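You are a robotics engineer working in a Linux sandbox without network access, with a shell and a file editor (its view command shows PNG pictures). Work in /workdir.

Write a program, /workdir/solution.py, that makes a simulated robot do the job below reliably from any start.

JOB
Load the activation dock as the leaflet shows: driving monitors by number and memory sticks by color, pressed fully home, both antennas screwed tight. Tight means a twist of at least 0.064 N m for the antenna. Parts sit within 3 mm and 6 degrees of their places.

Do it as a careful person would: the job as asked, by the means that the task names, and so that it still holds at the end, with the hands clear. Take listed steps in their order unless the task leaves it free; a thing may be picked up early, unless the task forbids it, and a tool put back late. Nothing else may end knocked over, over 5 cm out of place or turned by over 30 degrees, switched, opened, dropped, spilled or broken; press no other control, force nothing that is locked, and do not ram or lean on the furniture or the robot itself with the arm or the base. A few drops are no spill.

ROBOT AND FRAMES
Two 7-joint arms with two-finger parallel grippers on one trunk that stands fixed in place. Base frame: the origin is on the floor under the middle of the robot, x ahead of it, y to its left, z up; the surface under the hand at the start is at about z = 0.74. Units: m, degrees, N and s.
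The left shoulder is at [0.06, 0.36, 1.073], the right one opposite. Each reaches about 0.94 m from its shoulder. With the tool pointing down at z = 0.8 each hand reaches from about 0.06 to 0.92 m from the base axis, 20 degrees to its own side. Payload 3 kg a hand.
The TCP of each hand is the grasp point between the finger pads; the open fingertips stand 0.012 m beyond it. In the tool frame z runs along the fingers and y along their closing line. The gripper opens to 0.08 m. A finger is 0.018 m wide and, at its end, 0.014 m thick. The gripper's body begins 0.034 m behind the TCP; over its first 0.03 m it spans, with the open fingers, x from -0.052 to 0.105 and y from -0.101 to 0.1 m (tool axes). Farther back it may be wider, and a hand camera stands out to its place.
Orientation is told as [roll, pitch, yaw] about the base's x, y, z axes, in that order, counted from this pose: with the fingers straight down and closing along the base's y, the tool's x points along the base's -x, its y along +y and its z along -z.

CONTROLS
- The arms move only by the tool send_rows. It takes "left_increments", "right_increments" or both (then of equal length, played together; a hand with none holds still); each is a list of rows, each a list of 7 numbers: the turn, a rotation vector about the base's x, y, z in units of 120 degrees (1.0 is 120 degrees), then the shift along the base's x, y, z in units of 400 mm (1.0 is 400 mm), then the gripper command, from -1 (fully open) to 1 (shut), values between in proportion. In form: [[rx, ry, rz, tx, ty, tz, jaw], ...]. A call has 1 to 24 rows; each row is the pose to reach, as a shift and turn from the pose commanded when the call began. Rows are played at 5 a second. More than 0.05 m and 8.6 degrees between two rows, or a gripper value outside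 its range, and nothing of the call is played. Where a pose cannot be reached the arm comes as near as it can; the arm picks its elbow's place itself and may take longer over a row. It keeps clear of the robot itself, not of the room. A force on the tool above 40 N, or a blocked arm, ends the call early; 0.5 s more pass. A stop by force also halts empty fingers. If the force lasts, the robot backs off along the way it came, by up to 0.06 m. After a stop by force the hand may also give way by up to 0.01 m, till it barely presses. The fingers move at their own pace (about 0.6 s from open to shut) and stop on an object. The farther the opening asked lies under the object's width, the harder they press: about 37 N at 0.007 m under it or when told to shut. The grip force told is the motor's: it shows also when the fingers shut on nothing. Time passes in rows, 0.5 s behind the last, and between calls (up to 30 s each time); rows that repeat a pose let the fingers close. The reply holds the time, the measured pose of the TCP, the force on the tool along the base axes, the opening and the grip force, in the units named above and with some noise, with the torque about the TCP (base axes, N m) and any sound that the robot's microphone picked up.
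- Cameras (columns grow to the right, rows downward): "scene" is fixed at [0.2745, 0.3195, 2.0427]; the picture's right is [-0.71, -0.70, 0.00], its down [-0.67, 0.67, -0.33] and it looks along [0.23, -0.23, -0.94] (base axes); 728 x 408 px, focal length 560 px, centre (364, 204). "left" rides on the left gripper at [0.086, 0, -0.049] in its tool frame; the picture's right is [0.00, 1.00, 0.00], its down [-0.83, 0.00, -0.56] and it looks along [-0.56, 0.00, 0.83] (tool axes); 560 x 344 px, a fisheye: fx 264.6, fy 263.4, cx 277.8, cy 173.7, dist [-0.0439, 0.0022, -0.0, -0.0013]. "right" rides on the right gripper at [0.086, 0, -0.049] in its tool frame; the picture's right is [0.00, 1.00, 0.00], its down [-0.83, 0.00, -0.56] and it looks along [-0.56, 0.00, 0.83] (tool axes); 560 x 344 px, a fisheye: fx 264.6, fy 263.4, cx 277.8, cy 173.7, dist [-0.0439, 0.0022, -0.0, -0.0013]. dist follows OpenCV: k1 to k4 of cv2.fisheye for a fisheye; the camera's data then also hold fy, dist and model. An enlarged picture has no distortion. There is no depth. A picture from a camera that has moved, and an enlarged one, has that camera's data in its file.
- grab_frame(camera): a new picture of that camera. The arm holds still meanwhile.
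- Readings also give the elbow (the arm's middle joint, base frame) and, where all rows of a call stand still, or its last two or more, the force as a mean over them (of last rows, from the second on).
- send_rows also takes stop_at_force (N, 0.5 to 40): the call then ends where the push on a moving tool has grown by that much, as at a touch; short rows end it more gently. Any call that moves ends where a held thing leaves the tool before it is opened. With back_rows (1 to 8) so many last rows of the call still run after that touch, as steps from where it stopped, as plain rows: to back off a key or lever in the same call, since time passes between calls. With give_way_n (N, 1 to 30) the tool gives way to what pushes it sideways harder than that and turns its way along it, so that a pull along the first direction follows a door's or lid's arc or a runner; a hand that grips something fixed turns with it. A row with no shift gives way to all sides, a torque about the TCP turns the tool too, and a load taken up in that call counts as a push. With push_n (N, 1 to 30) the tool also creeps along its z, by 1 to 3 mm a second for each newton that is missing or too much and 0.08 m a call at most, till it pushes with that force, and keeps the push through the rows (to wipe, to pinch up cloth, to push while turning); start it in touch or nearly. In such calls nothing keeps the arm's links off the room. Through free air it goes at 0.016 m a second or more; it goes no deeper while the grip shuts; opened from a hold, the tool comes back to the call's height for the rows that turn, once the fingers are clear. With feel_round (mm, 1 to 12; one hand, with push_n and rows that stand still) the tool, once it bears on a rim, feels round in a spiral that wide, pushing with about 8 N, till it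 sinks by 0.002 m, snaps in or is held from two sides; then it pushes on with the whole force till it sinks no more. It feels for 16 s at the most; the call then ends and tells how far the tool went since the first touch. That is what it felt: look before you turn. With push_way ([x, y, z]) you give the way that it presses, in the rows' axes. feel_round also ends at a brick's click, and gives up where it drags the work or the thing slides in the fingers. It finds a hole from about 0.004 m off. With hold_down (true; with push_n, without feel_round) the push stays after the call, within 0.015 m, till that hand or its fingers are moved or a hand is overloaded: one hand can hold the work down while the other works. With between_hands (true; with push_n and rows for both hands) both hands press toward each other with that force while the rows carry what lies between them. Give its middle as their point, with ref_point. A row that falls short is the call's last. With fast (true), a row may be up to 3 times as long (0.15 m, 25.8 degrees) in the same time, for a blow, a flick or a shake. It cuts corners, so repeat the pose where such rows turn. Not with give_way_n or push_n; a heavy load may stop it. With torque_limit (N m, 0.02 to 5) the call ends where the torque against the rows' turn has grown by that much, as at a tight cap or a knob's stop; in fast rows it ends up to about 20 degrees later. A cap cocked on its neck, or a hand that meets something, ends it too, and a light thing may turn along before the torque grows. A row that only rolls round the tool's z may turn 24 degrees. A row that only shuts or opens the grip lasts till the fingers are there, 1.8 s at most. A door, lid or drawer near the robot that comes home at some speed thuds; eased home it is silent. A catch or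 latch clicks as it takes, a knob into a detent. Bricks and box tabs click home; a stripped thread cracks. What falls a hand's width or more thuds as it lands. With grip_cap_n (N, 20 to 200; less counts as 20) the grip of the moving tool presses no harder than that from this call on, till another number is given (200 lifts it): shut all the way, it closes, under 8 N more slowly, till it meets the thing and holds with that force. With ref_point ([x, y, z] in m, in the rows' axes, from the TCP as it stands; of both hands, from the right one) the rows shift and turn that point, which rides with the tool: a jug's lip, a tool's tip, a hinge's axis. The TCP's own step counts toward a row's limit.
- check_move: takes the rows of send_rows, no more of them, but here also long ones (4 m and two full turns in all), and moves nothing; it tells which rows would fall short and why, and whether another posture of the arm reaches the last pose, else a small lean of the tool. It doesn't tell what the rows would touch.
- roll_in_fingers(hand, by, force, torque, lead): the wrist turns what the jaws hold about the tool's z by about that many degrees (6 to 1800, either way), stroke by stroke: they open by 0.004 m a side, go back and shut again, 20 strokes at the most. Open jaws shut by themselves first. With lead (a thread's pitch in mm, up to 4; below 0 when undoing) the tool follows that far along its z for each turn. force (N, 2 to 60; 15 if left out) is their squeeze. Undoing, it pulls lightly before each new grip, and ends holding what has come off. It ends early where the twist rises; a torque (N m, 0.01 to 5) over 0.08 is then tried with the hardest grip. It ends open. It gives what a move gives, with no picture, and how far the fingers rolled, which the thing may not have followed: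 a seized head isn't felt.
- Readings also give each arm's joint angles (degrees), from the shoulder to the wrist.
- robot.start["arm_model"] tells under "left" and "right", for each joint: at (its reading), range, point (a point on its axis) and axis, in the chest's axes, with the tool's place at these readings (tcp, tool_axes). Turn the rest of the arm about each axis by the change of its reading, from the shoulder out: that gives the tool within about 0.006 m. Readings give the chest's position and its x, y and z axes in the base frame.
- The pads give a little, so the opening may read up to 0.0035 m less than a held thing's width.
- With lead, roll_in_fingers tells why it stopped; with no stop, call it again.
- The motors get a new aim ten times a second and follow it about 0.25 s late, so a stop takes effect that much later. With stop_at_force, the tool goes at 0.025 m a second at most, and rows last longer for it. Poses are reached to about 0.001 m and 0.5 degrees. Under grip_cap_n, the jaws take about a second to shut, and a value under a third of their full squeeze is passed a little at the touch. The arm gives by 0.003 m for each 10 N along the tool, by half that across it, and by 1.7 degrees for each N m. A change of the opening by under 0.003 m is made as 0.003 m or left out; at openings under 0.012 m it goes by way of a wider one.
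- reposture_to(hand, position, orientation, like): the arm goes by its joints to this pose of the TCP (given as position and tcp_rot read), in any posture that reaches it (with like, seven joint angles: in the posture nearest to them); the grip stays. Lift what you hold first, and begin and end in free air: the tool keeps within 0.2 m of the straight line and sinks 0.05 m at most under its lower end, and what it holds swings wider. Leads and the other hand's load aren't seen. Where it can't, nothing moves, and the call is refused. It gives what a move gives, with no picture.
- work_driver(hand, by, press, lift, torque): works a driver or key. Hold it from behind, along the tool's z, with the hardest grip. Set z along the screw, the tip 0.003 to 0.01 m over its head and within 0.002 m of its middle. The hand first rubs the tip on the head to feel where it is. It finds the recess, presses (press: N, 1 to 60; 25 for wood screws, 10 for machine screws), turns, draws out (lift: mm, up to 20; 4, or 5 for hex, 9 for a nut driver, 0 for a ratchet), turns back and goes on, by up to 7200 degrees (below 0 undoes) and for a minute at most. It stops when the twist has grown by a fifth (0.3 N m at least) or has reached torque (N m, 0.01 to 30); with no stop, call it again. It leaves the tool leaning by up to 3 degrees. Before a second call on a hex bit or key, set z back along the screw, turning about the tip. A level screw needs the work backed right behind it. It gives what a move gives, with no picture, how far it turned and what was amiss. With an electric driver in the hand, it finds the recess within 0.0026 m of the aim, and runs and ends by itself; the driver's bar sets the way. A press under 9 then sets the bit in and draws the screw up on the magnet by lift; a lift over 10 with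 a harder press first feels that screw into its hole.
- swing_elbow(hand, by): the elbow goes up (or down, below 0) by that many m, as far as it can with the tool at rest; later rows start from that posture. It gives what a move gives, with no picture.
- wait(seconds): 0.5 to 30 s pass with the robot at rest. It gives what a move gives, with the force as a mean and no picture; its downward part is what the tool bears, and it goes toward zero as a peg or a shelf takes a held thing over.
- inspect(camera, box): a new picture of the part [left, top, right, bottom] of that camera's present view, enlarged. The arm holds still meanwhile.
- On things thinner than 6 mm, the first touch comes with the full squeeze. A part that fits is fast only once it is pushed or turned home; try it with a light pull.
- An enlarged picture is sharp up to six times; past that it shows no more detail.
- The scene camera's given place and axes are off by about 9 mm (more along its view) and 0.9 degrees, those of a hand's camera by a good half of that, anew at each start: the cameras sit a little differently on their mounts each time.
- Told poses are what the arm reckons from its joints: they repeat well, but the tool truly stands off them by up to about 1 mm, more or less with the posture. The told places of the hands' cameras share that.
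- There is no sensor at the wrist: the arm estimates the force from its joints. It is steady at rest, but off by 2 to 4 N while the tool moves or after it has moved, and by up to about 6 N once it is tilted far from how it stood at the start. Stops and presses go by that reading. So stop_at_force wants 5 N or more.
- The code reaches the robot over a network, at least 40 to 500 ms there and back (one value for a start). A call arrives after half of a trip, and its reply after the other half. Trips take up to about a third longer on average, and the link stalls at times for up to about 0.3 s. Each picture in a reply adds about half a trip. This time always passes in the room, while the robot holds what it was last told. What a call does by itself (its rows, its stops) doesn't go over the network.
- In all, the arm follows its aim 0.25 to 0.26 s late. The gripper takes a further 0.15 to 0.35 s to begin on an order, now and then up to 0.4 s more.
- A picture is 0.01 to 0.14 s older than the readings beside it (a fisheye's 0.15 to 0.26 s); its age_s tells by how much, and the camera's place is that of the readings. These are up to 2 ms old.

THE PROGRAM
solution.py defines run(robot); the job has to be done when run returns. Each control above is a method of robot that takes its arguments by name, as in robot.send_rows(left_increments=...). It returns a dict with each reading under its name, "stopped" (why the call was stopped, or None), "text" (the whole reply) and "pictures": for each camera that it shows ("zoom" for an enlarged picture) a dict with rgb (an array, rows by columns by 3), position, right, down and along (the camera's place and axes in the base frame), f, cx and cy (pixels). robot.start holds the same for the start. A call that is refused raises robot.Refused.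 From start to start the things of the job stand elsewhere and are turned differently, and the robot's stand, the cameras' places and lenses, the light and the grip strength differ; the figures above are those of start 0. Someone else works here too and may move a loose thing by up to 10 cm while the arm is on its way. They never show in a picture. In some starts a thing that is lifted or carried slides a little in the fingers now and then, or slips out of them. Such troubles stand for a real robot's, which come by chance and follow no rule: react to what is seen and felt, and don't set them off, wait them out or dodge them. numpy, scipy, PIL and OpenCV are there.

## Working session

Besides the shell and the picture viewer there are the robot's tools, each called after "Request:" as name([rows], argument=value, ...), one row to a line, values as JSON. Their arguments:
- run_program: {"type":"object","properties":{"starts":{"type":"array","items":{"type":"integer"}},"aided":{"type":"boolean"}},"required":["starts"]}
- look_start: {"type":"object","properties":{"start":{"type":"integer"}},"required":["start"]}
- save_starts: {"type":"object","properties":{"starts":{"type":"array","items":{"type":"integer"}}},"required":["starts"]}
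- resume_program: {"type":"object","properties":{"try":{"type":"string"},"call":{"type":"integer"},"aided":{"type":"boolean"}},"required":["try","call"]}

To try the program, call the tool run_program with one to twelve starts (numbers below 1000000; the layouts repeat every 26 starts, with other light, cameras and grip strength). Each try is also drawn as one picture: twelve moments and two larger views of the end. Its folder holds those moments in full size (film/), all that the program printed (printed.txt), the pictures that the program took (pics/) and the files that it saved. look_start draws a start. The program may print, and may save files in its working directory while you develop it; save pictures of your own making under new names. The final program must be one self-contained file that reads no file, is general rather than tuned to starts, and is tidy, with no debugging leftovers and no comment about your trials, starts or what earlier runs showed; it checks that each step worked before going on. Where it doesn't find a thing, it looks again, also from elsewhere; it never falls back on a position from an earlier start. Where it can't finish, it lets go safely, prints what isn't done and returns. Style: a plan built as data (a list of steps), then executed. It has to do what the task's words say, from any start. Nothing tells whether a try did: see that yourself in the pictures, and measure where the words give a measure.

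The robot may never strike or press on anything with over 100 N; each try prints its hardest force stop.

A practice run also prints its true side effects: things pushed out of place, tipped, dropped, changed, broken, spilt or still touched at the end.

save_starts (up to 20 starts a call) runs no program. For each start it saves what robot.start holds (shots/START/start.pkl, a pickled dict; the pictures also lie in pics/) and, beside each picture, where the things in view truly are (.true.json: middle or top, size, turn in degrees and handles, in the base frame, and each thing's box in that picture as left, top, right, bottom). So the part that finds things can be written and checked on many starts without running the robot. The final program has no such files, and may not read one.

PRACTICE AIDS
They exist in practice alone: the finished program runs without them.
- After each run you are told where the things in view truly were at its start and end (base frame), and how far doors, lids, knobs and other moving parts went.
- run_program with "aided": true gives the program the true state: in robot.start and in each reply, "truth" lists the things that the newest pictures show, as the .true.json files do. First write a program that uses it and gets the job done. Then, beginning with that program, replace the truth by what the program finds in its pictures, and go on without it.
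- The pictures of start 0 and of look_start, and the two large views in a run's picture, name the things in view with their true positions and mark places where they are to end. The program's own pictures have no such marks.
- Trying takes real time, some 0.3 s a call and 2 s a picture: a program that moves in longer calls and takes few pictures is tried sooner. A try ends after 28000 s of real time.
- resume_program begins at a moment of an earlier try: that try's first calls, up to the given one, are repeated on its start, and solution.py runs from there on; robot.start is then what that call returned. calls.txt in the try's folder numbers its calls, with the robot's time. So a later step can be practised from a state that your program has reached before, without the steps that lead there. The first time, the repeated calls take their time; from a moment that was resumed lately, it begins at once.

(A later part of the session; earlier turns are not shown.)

```bash
cd /workdir; cat src/a_geom.py src/b_model.py src/c_vision.py
```

```text
"""Load the activation dock: six driving monitors, two memory sticks, two antennas.

The hand cameras are calibrated on the dock. Every part is found by fitting its shape to
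close-up pictures, and every grasp is chosen for reach and for clearance from all known things.
Lengths are in metres, angles in degrees, poses are 4 x 4 matrices in the base frame.
"""
import itertools
from dataclasses import dataclass, replace
from typing import Callable

import cv2
import numpy as np
from scipy.spatial import ConvexHull
from scipy.spatial.transform import Rotation


class Trouble(Exception):
    """A step did not work out; it may be tried again."""


class Lost(Trouble):
    """A thing is not where it was last seen."""


class Refusal(Trouble):
    """The robot did not take a call."""


class OutOfReach(Trouble):
    """An arm could not follow its rows."""


# ---------------------------------------------------------------- geometry

MM = 0.001
X, Y, Z = np.eye(3)


def unit(v):
    return v / np.maximum(np.linalg.norm(v, axis=-1, keepdims=True), 1e-12)


def turn(axis, degrees):
    return Rotation.from_rotvec(unit(np.asarray(axis, float)) * np.radians(degrees)).as_matrix()


def pose(position=(0, 0, 0), rotation=np.eye(3)):
    result = np.eye(4)
    result[:3, :3], result[:3, 3] = rotation, position
    return result


def inverse(frame):
    return pose(-frame[:3, :3].T @ frame[:3, 3], frame[:3, :3].T)


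def apply(frame, points):
    return np.asarray(points, float) @ frame[:3, :3].T + frame[:3, 3]


def shifted(frame, shift):
    return pose(frame[:3, 3] + shift, frame[:3, :3])


def turned(frame, axis, degrees, about=None):
    """The frame turned about a base-frame axis through its origin, or through `about`."""
    about = frame[:3, 3] if about is None else about
    rotation = turn(axis, degrees)
    return pose(about + rotation @ (frame[:3, 3] - about), rotation @ frame[:3, :3])


def nudged(frame, step):
    """The frame after a small shift (step[:3]) and turn (step[3:], radians) about its origin."""
    return pose(frame[:3, 3] + step[:3], Rotation.from_rotvec(step[3:]).as_matrix() @ frame[:3, :3])


def difference(frame, reference):
    """The step that nudges `reference` onto `frame`."""
    rotation = Rotation.from_matrix(frame[:3, :3] @ reference[:3, :3].T)
    return np.r_[frame[:3, 3] - reference[:3, 3], rotation.as_rotvec()]


def gap(frame, reference):
    """Distance and angle between two poses."""
    step = difference(frame, reference)
    return np.linalg.norm(step[:3]), np.degrees(np.linalg.norm(step[3:]))


def angle_between(a, b):
    return np.degrees(np.arccos(np.clip(unit(a) @ unit(b), -1, 1)))


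def heading(v):
    return np.degrees(np.arctan2(v[1], v[0]))


def wrapped(degrees):
    return (degrees + 180) % 360 - 180


def dot(a, b):
    return (a * b).sum(axis=-1, keepdims=True)


def facing(direction):
    """A rotation whose z lies along the direction."""
    along = unit(direction)
    across = unit(np.cross(along, np.eye(3)[np.argmin(np.abs(along))]))
    return np.array([across, np.cross(along, across), along]).T


def cube(centre, half):
    return centre + np.array(half) * np.array(list(itertools.product((-1, 1), repeat=3)))


def flat_pose(x, y, z, yaw):
    return pose((x, y, z), turn(Z, yaw))


def raised(frame, height):
    """The frame lifted to at least this height."""
    return shifted(frame, max(0, height - frame[2, 3]) * Z)


class Piece:
    """A convex solid: the hull of some corners (given in mm), rounded off by a radius."""

    def __init__(self, corners, radius=0.0, colour=None):
        self.corners = np.array(corners, float) * MM
        self.radius = radius * MM
        self.colour = colour
        self.planes = np.unique(ConvexHull(self.corners).equations.round(7), axis=0)
        self.planes[:, 3] -= self.radius
        self.middle = self.corners.mean(axis=0)
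        self.extremes = self.corners + self.radius * np.sign(self.corners - self.middle)
        self.size = np.linalg.norm(self.extremes - self.middle, axis=1).max()

    def distance(self, points):
        """How far each point lies outside (a lower bound; below 0 inside)."""
        return (points @ self.planes[:, :3].T + self.planes[:, 3]).max(axis=-1)

    def surface(self, spacing):
        """Points spread over the surface."""
        low, high = self.extremes.min(axis=0), self.extremes.max(axis=0)
        axes = [np.linspace(a, b, int(np.ceil((b - a) / spacing)) + 1) for a, b in zip(low, high)]
        points = np.stack(np.meshgrid(*axes), axis=-1).reshape(-1, 3)
        heights = points @ self.planes[:, :3].T + self.planes[:, 3]
        distance = heights.max(axis=1, keepdims=True)
        points = points - distance * self.planes[heights.argmax(axis=1), :3]
        return points[np.abs(distance[:, 0]) < 0.5 * spacing]

    def crossing(self, eye, points, margin=0.0):
        """Where the rays from the eye to the points enter, in ray lengths; inf where they miss."""
        height = self.planes[:, :3] @ eye + self.planes[:, 3] - margin
        slope = (points - eye) @ self.planes[:, :3].T
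        at = -height / np.where(np.abs(slope) < 1e-12, 1e-12, slope)
        enter = np.where(slope < 0, at, -np.inf).max(axis=1)
        leave = np.where(slope >= 0, at, np.inf).min(axis=1)
        return np.where((enter < leave) & (leave > 0), enter, np.inf)

    def outline(self, eye, spacing):
        """Points along the silhouette seen from the eye, with their outward normals."""
        local = (self.corners - eye) @ facing(self.middle - eye)
        flat = (1000 * local[:, :2] / local[:, 2:]).astype(np.float32)
        ring = self.corners[cv2.convexHull(flat, returnPoints=False)[:, 0]]
        points, normals = [np.empty((0, 3))], [np.empty((0, 3))]
        for a, b in zip(ring, np.roll(ring, -1, axis=0)):
            normal = np.cross(a - eye, b - eye)
            count = int(round(np.linalg.norm(normal) / np.linalg.norm(a - eye) / spacing))
            normal = unit(normal) * np.sign(normal @ (a - self.middle))
            share = (np.arange(count)[:, None] + 0.5) / max(count, 1)
            points.append(a + share * (b - a) + self.radius * normal)
            normals.append(np.tile(normal, (count, 1)))
        return np.vstack(points), np.vstack(normals)


def block(xs, ys, zs, radius=0.0, colour=None):
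    spans = [(low + radius, high - radius) for low, high in (xs, ys, zs)]
    return Piece(list(itertools.product(*spans)), radius, colour)


def lathe(levels, colour=None, sides=16):
    """A solid of revolution about z from (z, radius) pairs."""
    angles = np.arange(sides) * 2 * np.pi / sides
    return Piece([(r * np.cos(a), r * np.sin(a), z) for z, r in levels for a in angles], 0, colour)


# ---------------------------------------------------------------- the things

TABLE = 0.74
DOCK_HEIGHT = 0.034
HOLDER_HEIGHT = 0.020
PLUG_DEPTH = 0.012

# Hue, its tolerance (degrees) and the least saturation, after balancing on the dock's white.
COLOURS = {"red": (0, 11, 0.42), "orange": (22, 11, 0.60), "yellow": (47, 11, 0.42),
           "green": (126, 28, 0.22), "blue": (220, 16, 0.28), "purple": (280, 32, 0.19),
           "pink": (336, 17, 0.34), "wood": (30, 11, 0.29), "gold": (43, 11, 0.50)}

# The dock's origin is on its top face, amid the sockets; x runs right and y back (mm).
SOCKETS = {1: (-70, 33), 2: (0, 33), 3: (70, 33), 4: (-70, -33), 5: (0, -33), 6: (70, -33)}
PORTS = {"purple": (-128, -33), "pink": (128, -33)}
STUDS = {"left": (-128, 43), "right": (128, 43)}
MONITOR_COLOURS = {1: "red", 2: "yellow", 3: "blue", 4: "white", 5: "green", 6: "orange"}

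ON_A_FACE, ON_AN_EDGE = (turn(X, 90), turn(X, -90)), (turn(Y, -90), turn(Y, 90))


def obd_plug():
    corners = [(side * (half - inset), y - np.sign(y) * inset, z) for side in (-1, 1)
               for half, y in ((19, -8), (15, 8)) for z, inset in ((-8, 0), (-18.7, 0), (-20, 0.9))]
    return Piece(corners, 0, "black")


@dataclass(eq=False)
class Part:
    """A thing to be fitted. Its z points up when it is home; its plug or nut is at the bottom."""

    name: str
    shape: list
    core: tuple          # opposite corners (mm) of the region that the pads should press on
    grips: tuple         # (closing axis, width, drawback)
    rests: tuple         # the attitudes in which it may be laid on the table
    slot: tuple          # where its origin belongs, in the dock's frame (mm)
    number: int = None
    round: bool = False
    pose: np.ndarray = None
    home: np.ndarray = None
    pressed: bool = False    # by the fingertips, since it was last taken
    tight: bool = False
    eyes: tuple = ()     # where it has been looked at from since it was last taken

    @property
    def corners(self):
        return np.vstack([piece.extremes for piece in self.shape])

    @property
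    def landmarks(self):
        """The pieces by whose colour it can be spotted; upside down, a monitor shows only its plug."""
        return self.shape[::2]

    @property
    def centre(self):
        return self.pose[:3, 3]


def monitor(number, colour):
    """x runs along its length, y towards the narrow side of the plug and the top of its number."""
    shape = [block((-23, 23), (-12, 12), (-2, 20), 3, colour),
             block((-23, 23), (-12, 12), (-8, -2), 0.7, "black"), obd_plug()]
    return Part(f"monitor {number}", shape, ((-20, -9, -6), (20, 9, 17)),
                ((Y, 0.024, 0), (X, 0.046, 0.3), (Z, 0.040, 0.6)),
                (np.eye(3), *ON_A_FACE, *ON_AN_EDGE), (*SOCKETS[number], 8), number)


def stick(colour):
    shape = [block((-9.5, 9.5), (-4.5, 4.5), (-13, 25), 2, colour),
             block((-6, 6), (-2.25, 2.25), (-25, -13))]
    return Part(f"{colour} stick", shape, ((-8, -4, -11), (8, 4, 23)),
                ((Y, 0.009, 0), (X, 0.019, 0.2), (Z, 0.050, 0.6)),
                ON_A_FACE + ON_AN_EDGE, (*PORTS[colour], 13))


def antenna(side):
    shape = [lathe([(-21, 6.4), (9, 6.5), (29.6, 4.7), (31, 3.4)], "black"),
             lathe([(-31, 6.1), (-21, 6.1)], "gold")]
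    return Part(f"{side} antenna", shape, ((-3, -3, -16), (3, 3, 14)),
                ((Y, 0.013, 0), (Z, 0.062, 1.0)), ON_AN_EDGE[:1], (*STUDS[side], 33), round=True)


HOLDER_SHAPE = [block((-53, 53), (-90, 90), (-10, 10), 0, "wood")]

DOCK_SHAPE = [block((-150, 150), (-72, 68), (-34, 0))]
DOCK_SHAPE += [block((x - 12, x + 12), ys, (-34, -30), 0, "black")
               for x in (-112, 112) for ys in ((-96, -72), (68, 92))]
DOCK_SHAPE += [block((x - 5, x + 5), (y - 5, y + 5), (0, 12)) for x, y in STUDS.values()]


def rectangle(x, y, half_x, half_y):
    return [(x - half_x, y - half_y), (x + half_x, y - half_y),
            (x + half_x, y + half_y), (x - half_x, y + half_y)]


def dock_marks():
    """The dock's printed frames and its openings: (corners anticlockwise in mm, colour)."""
    marks = []
    for x, y in SOCKETS.values():
        marks.append((rectangle(x, y, 26.1, 15.1), "white"))
        marks.append(([(x - 20.2, y - 9), (x + 20.2, y - 9), (x + 15.7, y + 9), (x - 15.7, y + 9)],
                      "black"))
    for colour, (x, y) in PORTS.items():
        marks.append((rectangle(x, y, 13, 9), colour))
    return marks


DOCK_MARKS = dock_marks()
DOCK_PRINT = [Piece([(x, y, z) for x, y in corners for z in (-1, 0)], 0, colour)
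              for corners, colour in DOCK_MARKS]

# The leaflet's origin is the middle of its foot; it leans back along y.
LEAFLET_SHAPE = [Piece([(x, y, z) for x in (-210, 210) for y, z in ((0, 0), (193, 265), (193, 0))],
                       0, "white")]

# Another job's things stand to the right of the work area; the hands stay above them.
NEIGHBOUR_SHAPE = [Piece([(x, y, z) for y in (-260, 300)
                          for x, z in ((400, -34), (430, 30), (800, 30), (800, -34))])]

# The gripper in the tool frame. A finger's y counts outwards from its pad.
FINGER = [block((-10.3, 10.3), (0, 14.5), (-3, 12.4)),
          Piece([(x, y, z) for x in (-11, 11)
                 for y, z in ((0, -3), (14.5, -3), (26.5, -25), (26.5, -34), (0, -34))])]
PALM = [Piece([(x, y, z) for y in (-101, 101) for half, z in ((21, -34), (31, -60), (31, -100))
               for x in (-half, half)]),
        block((-53, -20), (-20, 20), (-84, -44))]
CAMERA_HOUSING = Piece([(x, y, z) for y in (-28, 28) for x, z in (
    (20, -60), (78, -43), (99, -49), (112, -69), (100, -105), (20, -105))])
WRIST = lathe([(-270, 62), (-130, 58), (-100, 46)], sides=8)


# ---------------------------------------------------------------- pictures

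# The told place of a hand camera in the tool frame (x right, y down, z along the view).
CAMERA = pose((0.086, 0, -0.0493), turn(Y, -34.23) @ turn(Z, 90))


def ramp(value, low, high):
    return np.clip((value - low) / (high - low), 0, 1)


def likeness(rgb, colour):
    """From 0 to 1, how well white-balanced pixels match a named colour."""
    shape = rgb.shape[:-1]
    hsv = cv2.cvtColor(np.ascontiguousarray(rgb, np.float32).reshape(-1, 1, 3), cv2.COLOR_RGB2HSV)
    hue, saturation, value = (hsv[:, 0, channel].reshape(shape) for channel in range(3))
    if colour == "black":
        return ramp(value, 0.62, 0.22)
    if colour == "white":
        return ramp(rgb.min(axis=-1), 0.40, 1.0) * ramp(saturation, 0.30, 0.10)
    wanted, slack, least = COLOURS[colour]
    match = ramp(np.abs(wrapped(hue - wanted)), slack + 5, slack - 5) * ramp(value, 0.10, 0.22)
    match *= ramp(saturation, least - 0.12, least + 0.12)
    return match * ramp(saturation, 0.68, 0.56) if colour == "wood" else match


class View:
    """A white-balanced picture and the camera that took it."""

    def __init__(self, picture, opening=0.0):
        self.lens, self.opening = picture, opening
        axes = np.array([picture["right"], picture["down"], picture["along"]], float).T
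        self.told = pose(picture["position"], Rotation.from_matrix(axes).as_matrix())
        self.raw = cv2.GaussianBlur(picture["rgb"].astype(np.float32), (0, 0), 0.8)
        self.adjust(180.0, np.eye(4))

    def adjust(self, white, mount, shift=np.zeros(3)):
        """Sets the white balance, the camera's error on its mount and the arm's own error."""
        self.image = self.raw / np.float32(white)
        self.tool = shifted(self.told, shift) @ inverse(CAMERA)
        self.camera = shifted(self.told, shift) @ mount
        self.eye = self.camera[:3, 3]

    def pixels(self, points):
        return project(self.lens, apply(inverse(self.camera), points))

    def shows(self, points, border=2):
        height, width = self.image.shape[:2]
        pixels = self.pixels(points)
        inside = ((pixels >= border) & (pixels < (width - border, height - border))).all(axis=-1)
        if self.lens.get("model") == "fisheye":
            inside &= np.linalg.norm(pixels - (width / 2, height / 2), axis=-1) < 0.48 * width
        return inside

    def colours(self, points):
        """The colours seen towards an (m, n, 3) array of points."""
        pixels = self.pixels(points).astype(np.float32)
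        return cv2.remap(self.image, pixels, None, cv2.INTER_LINEAR, borderMode=cv2.BORDER_REPLICATE)

    def pixel_size(self, point):
        return np.linalg.norm(point - self.eye) / self.lens["f"]


def project(lens, local):
    """Pixels of points given in the camera's own frame."""
    if lens.get("model") == "fisheye":
        radius = np.maximum(np.hypot(local[..., 0], local[..., 1]), 1e-9)
        theta = np.arctan2(radius, local[..., 2])
        bent = theta * (1 + sum(k * np.minimum(theta, 1.3) ** (2 * i + 2)
                                for i, k in enumerate(lens["dist"])))
        flat = local[..., :2] * (bent / radius)[..., None]
    else:
        flat = local[..., :2] / np.maximum(local[..., 2:], 1e-3)
    return flat * (lens["f"], lens.get("fy", lens["f"])) + (lens["cx"], lens["cy"])


def plane_grid(frame, half_x, half_y, spacing):
    """Points of the frame's xy plane, laid out like a picture with x to the right and y up."""
    xs = np.arange(-round(half_x / spacing), round(half_x / spacing) + 1) * spacing
    ys = np.arange(round(half_y / spacing), -round(half_y / spacing) - 1, -1) * spacing
    return apply(frame, np.stack(np.broadcast_arrays(xs[None, :], ys[:, None], 0.0), axis=-1))


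def own_hand(view):
    """The parts of the gripper that stand in a hand camera's view."""
    fingers = [view.tool @ pose(rotation=turn(Z, yaw)) @ pose(view.opening / 2 * Y) for yaw in (0, 180)]
    return [(view.tool, PALM)] + [(frame, FINGER) for frame in fingers]


def hidden(eye, points, bodies, margin=0.0):
    """Which points lie behind one of the bodies, each a (pose, pieces) pair."""
    mask = np.zeros(len(points), bool)
    rays = unit(points - eye)
    for frame, pieces in bodies:
        back = inverse(frame)
        for piece in pieces:
            towards = apply(frame, piece.middle) - eye
            near = rays @ towards > np.sqrt(max(0, towards @ towards - (piece.size + 2 * margin) ** 2))
            if near.any():
                mask[near] |= piece.crossing(apply(back, eye), apply(back, points[near]), margin) < 1
    return mask


def telling(view, points, colour, bodies, margin=1 * MM):
    """Which points the view shows, neither behind a known thing nor before one of that colour."""
    alike = [(frame, [piece for piece in pieces if piece.colour == colour]) for frame, pieces in bodies]
    seen = view.shows(points)
    seen[seen] = ~hidden(view.eye, points[seen], [*own_hand(view), *bodies], margin)
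    seen[seen] = ~hidden(view.eye, 3 * points[seen] - 2 * view.eye, alike, 2 * margin)
    return seen


# ---------------------------------------------------------------- fitting shapes to edges

def silhouette(pieces, spacing=1.2 * MM):
    """An edge model: for an eye in the thing's frame, it yields (points, normals, colour)."""
    def edges(eye):
        for piece in pieces:
            if piece.colour is None:
                continue
            points, normals = piece.outline(eye, spacing)
            keep = np.ones(len(points), bool)
            for other in pieces:
                if other is not piece:
                    at = other.crossing(eye, points + 0.4 * MM * normals)
                    keep &= np.isinf(at) if other.colour == piece.colour else at > 1
            yield points[keep], normals[keep], piece.colour
    return edges


def printed(marks, spacing=2.5 * MM, corner=2 * MM):
    """An edge model of flat polygons in the thing's xy plane."""
    samples = {}
    for corners, colour in marks:
        corners = np.c_[np.array(corners, float) * MM, np.zeros(len(corners))]
        for a, b in zip(corners, np.roll(corners, -1, axis=0)):
            length, way = np.linalg.norm(b - a), unit(b - a)
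            along = np.linspace(corner, length - corner, max(2, int(length / spacing)))
            samples.setdefault(colour, []).extend((a + s * way, way) for s in along)
    samples = {colour: np.array(pairs) for colour, pairs in samples.items()}

    def edges(eye):
        for colour, pairs in samples.items():
            points, ways = pairs[:, 0], pairs[:, 1]
            yield points, unit(np.cross(ways, eye - points)), colour
    return edges


DOCK_EDGES = printed(DOCK_MARKS)


def pad_edges(eye):
    """An edge model of the dark pads of the open fingers, in the tool frame."""
    points, normals = [], []
    for side in (-1, 1):
        for a, b, outward in (((10.55, 42, 8.06), (10.55, 47, 8.06), Z),
                              ((10.55, 48.14, 8.06), (10.75, 48.08, -7.25), Y),
                              ((10.75, 46.73, -7.25), (-5.6, 46.73, -7.25), Y),
                              ((-5.6, 42, -7.25), (-5.6, 45.7, -7.25), -Z)):
            a, b, outward = (np.array(v) * (MM, side * MM, MM) for v in (a, b, outward))
            normal = unit(np.cross(a - eye, b - eye))
            points.extend(np.linspace(a, b, 14)[1:-1])
            normals.extend([normal * np.sign(normal @ outward)] * 12)
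    yield np.array(points), np.array(normals), "black"


def measure_edges(view, model, frame, reach, bodies=()):
    """Looks across the model's edges for where each colour ends.

    Returns the points and normals, how far out the edge was seen, and how clearly.
    """
    found = [np.empty((0, 8))]
    for points, normals, colour in model(apply(inverse(frame), view.eye)):
        points, normals = apply(frame, points), normals @ frame[:3, :3].T
        keep = view.shows(points + reach * normals) & view.shows(points - reach * normals)
        if model is not pad_edges:
            keep &= telling(view, points, colour, bodies, np.clip(reach, 0.8 * MM, 1.5 * MM))
        points, normals = points[keep], normals[keep]
        if not len(points):
            continue
        step = max(0.7 * view.pixel_size(points.mean(axis=0)), reach / 20)
        count = int(np.ceil(reach / step)) + 4
        offsets = np.arange(-count, count + 1) * step
        strip = points[:, None] + offsets[None, :, None] * normals[:, None]
        aside = 1.5 * step * unit(np.cross(normals, points - view.eye))[:, None]
        profile = sum(view.colours(strip + k * aside) for k in (-1, 0, 1)) / 3
        drop = cv2.filter2D(likeness(profile, colour).astype(np.float32), -1,
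                            np.float32([[1, 2.2, 2, 0, -2, -2.2, -1]]) / 5.2)
        peak = 4 + (drop * (1 - 0.4 * (offsets / offsets[-1]) ** 2))[:, 4:-4].argmax(axis=1)
        index = np.arange(len(peak))
        window = profile[index[:, None], peak[:, None] + np.arange(-4, 5)]
        contrast = unit(window[:, 0] - window[:, -1])
        slope = np.maximum(-(np.diff(window, axis=1) * contrast[:, None]).sum(axis=2), 1e-6) ** 2
        fine = slope @ np.arange(-3.5, 4) / slope.sum(axis=1)
        found.append(np.c_[points, normals, offsets[peak] + fine * step,
                           ramp(drop[index, peak], 0.03, 0.18)])
    found = np.vstack(found)
    return found[:, :3], found[:, 3:6], found[:, 6], found[:, 7]


def robust_step(jacobian, offsets, weights, scale, stiffness, pull):
    """Least squares that shrugs off stray edges, with springs that pull the step towards `pull`."""
    step = np.zeros(jacobian.shape[1])
    for softness in (4, 2, 1, 1, 1):
        trust = weights / (1 + ((jacobian @ step - offsets) / (softness * scale)) ** 2) ** 2
        normal = jacobian.T @ (jacobian * trust[:, None]) + stiffness
        step = np.linalg.solve(normal, jacobian.T @ (trust * offsets) + stiffness @ pull)
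    return step


def springs(firmness, axes=np.eye(3)):
    """Stiffness against three shifts and three turns along the given axes.

    A firmness of 1 holds as one edge point would (for turns, one that is 20 mm out).
    """
    rotation = np.kron(np.eye(2), axes)
    return rotation @ np.diag(np.array(firmness) * np.repeat([1, 0.02 ** 2], 3)) @ rotation.T


FREE, FIXED = 0.02, 1e5
ON_A_LEVEL = springs([FREE, FREE, FIXED, FIXED, FIXED, FREE])
PLUMB = springs([FREE, FREE, FREE, FIXED, FIXED, FREE])
ANY_WAY = springs([FREE] * 6)


def fit(views, model, start, stiffness, reaches=(4, 2.5, 1.2, 0.7), bodies=()):
    """Fits a pose to the edges in the views; returns it and the share of edges that agree."""
    frame, agreement = start, 0.0
    for reach in np.array(reaches) * MM:
        measured = [measure_edges(view, model, frame, reach, bodies) for view in views]
        points, normals, offsets, weights = (np.concatenate(part) for part in zip(*measured))
        if len(points) < 10:
            return start, 0.0
        jacobian = np.c_[normals, np.cross(points - frame[:3, 3], normals)]
        step = robust_step(jacobian, offsets, weights, 0.3 * reach, stiffness,
                           difference(start, frame))
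        frame = nudged(frame, step)
        agreement = np.mean(weights * (np.abs(jacobian @ step - offsets) < 0.5 * reach))
    return frame, agreement


# ---------------------------------------------------------------- the dock

def match_pattern(image, grid, pattern, half_sizes, yaws):
    """Slides and turns a pattern (1 mm a pixel, origin in the middle) over a picture of a plane.

    Returns the best correlation and the pattern's pose there.
    """
    spacing = np.linalg.norm(grid[0, 1] - grid[0, 0])
    image = np.float32(image + 0.3 * (np.indices(image.shape).sum(axis=0) % 2))
    pattern = cv2.GaussianBlur(pattern, (0, 0), 0.8 * spacing / MM)
    best = (-1, None)
    for yaw in yaws:
        local = plane_grid(flat_pose(0, 0, 0, -yaw), *half_sizes, spacing)[..., :2] / MM
        template = cv2.remap(pattern, np.float32(local * (1, -1) + len(pattern) // 2), None,
                             cv2.INTER_LINEAR, borderMode=cv2.BORDER_REPLICATE)
        _, score, _, (column, row) = cv2.minMaxLoc(
            cv2.matchTemplate(image, template, cv2.TM_CCOEFF_NORMED))
        if score > best[0]:
            middle = grid[row + template.shape[0] // 2, column + template.shape[1] // 2]
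            best = score, flat_pose(*middle, yaw + heading(grid[0, 1] - grid[0, 0]))
    return best


def drawn(polygons, background, size=441):
    """A pattern from (corners in mm, value) pairs."""
    pattern = np.full((size, size), background, np.float32)
    for corners, value in polygons:
        cv2.fillConvexPoly(pattern, np.int32(np.round(np.array(corners) * (1, -1) + size // 2)), value)
    return pattern


def spot_dock(views):
    """The dock's rough pose by its pattern of sockets, and the view that shows it best."""
    grid = plane_grid(flat_pose(0.7, 0, TABLE + DOCK_HEIGHT, -90), 0.5, 0.35, 3 * MM)
    pattern = drawn([(corners, float(colour == "white")) for corners, colour in DOCK_MARKS[:12]], 0.5)
    matches = [(*match_pattern(view.colours(grid).mean(axis=2), grid, pattern, (0.111, 0.066),
                               range(-40, 41, 2)), view) for view in views]
    score, dock, view = max(matches, key=lambda match: match[0])
    if score < 0.5:
        raise Trouble("the dock is not in view")
    return dock, view


def dock_white(view, dock):
    """The raw colour of the white socket frames."""
    spots = [[(x + dx, y + dy, 0) for dx in (-18, -6, 6, 18) for dy in (-12, 12)]
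             for x, y in SOCKETS.values()]
    pixels = view.pixels(apply(dock, np.array(spots) * MM)).astype(np.float32)
    return np.median(cv2.remap(view.raw, pixels, None, cv2.INTER_LINEAR).reshape(-1, 3), axis=0)


def fit_mount(dock_views, pad_view, dock, mount, white):
    """Fits the camera's mount and the dock's pose together; also gives the share that agrees."""
    stiffness = np.zeros((12, 12))
    stiffness[:6, :6] = springs([FREE, FREE, 100, 1e4, 1e4, FREE])
    stiffness[6:, 6:] = ANY_WAY
    for reach in np.array([8, 6, 4, 2.5, 1.5, 1.2]) * MM:
        rows = []
        for view in (pad_view, *dock_views):
            view.adjust(white, mount)
            on_dock = view is not pad_view
            points, normals, offsets, weights = (
                measure_edges(view, DOCK_EDGES, dock, reach) if on_dock
                else measure_edges(view, pad_edges, view.tool, reach / 2))
            axes = view.camera[:3, :3]
            rows.append(np.c_[on_dock * np.c_[normals, np.cross(points - dock[:3, 3], normals)],
                              -normals @ axes, -np.cross(points - view.eye, normals) @ axes,
                              offsets, weights * (1 if on_dock else 10)])
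        stacked = np.vstack(rows)
        level = flat_pose(*dock[:2, 3], TABLE + DOCK_HEIGHT, heading(dock[:3, 0]))
        step = robust_step(stacked[:, :12], stacked[:, 12], stacked[:, 13], 0.35 * reach, stiffness,
                           np.r_[difference(level, dock), np.zeros(6)])
        dock, mount = nudged(dock, step[:6]), mount @ nudged(np.eye(4), step[6:])
    shares = [np.average(np.abs(part[:, :12] @ step - part[:, 12]) < 0.6 * MM, weights=part[:, 13] + 0.1)
              if len(part) else 0 for part in rows]
    return dock, mount, (np.mean(shares) + min(shares)) / 2


def calibrate(dock_views, pad_view):
    """The dock's pose, the camera's true mount and its white, by the first guess that works out."""
    rough, clearest = spot_dock(dock_views)
    slide = springs([FREE, FREE, 3, 300, 300, FREE])
    rough, _ = fit([clearest], DOCK_EDGES, rough, slide, (6, 3, 2))
    white = dock_white(clearest, rough)
    pad_view.adjust(white, np.eye(4))
    pads, _ = fit([pad_view], pad_edges, pad_view.tool, springs([FREE] * 3 + [30] * 3),
                  (12, 8, 5, 3, 1.5))
    guesses = [inverse(pad_view.told) @ pad_view.tool @ inverse(pads) @ pad_view.told, np.eye(4)]
    guesses += [pose(shift) for shift in (*np.eye(3) * 0.007, *np.eye(3) * -0.007, *cube(0, [0.006] * 3))]
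    best = (None, None, 0)
    for mount in guesses:
        clearest.adjust(white, mount)
        seen = clearest.camera @ inverse(clearest.told) @ rough
        drop = (seen[2, 3] - TABLE - DOCK_HEIGHT) / (clearest.eye[2] - seen[2, 3])
        spot = seen[:3, 3] + drop * (seen[:3, 3] - clearest.eye)
        found = fit_mount(dock_views, pad_view, flat_pose(*spot, heading(seen[:3, 0])), mount, white)
        best = max(best, found, key=lambda result: result[2])
        if best[2] > 0.85:
            break
    if best[2] < 0.72:
        raise Trouble("a hand camera could not be set by the dock")
    return *best[:2], white
```

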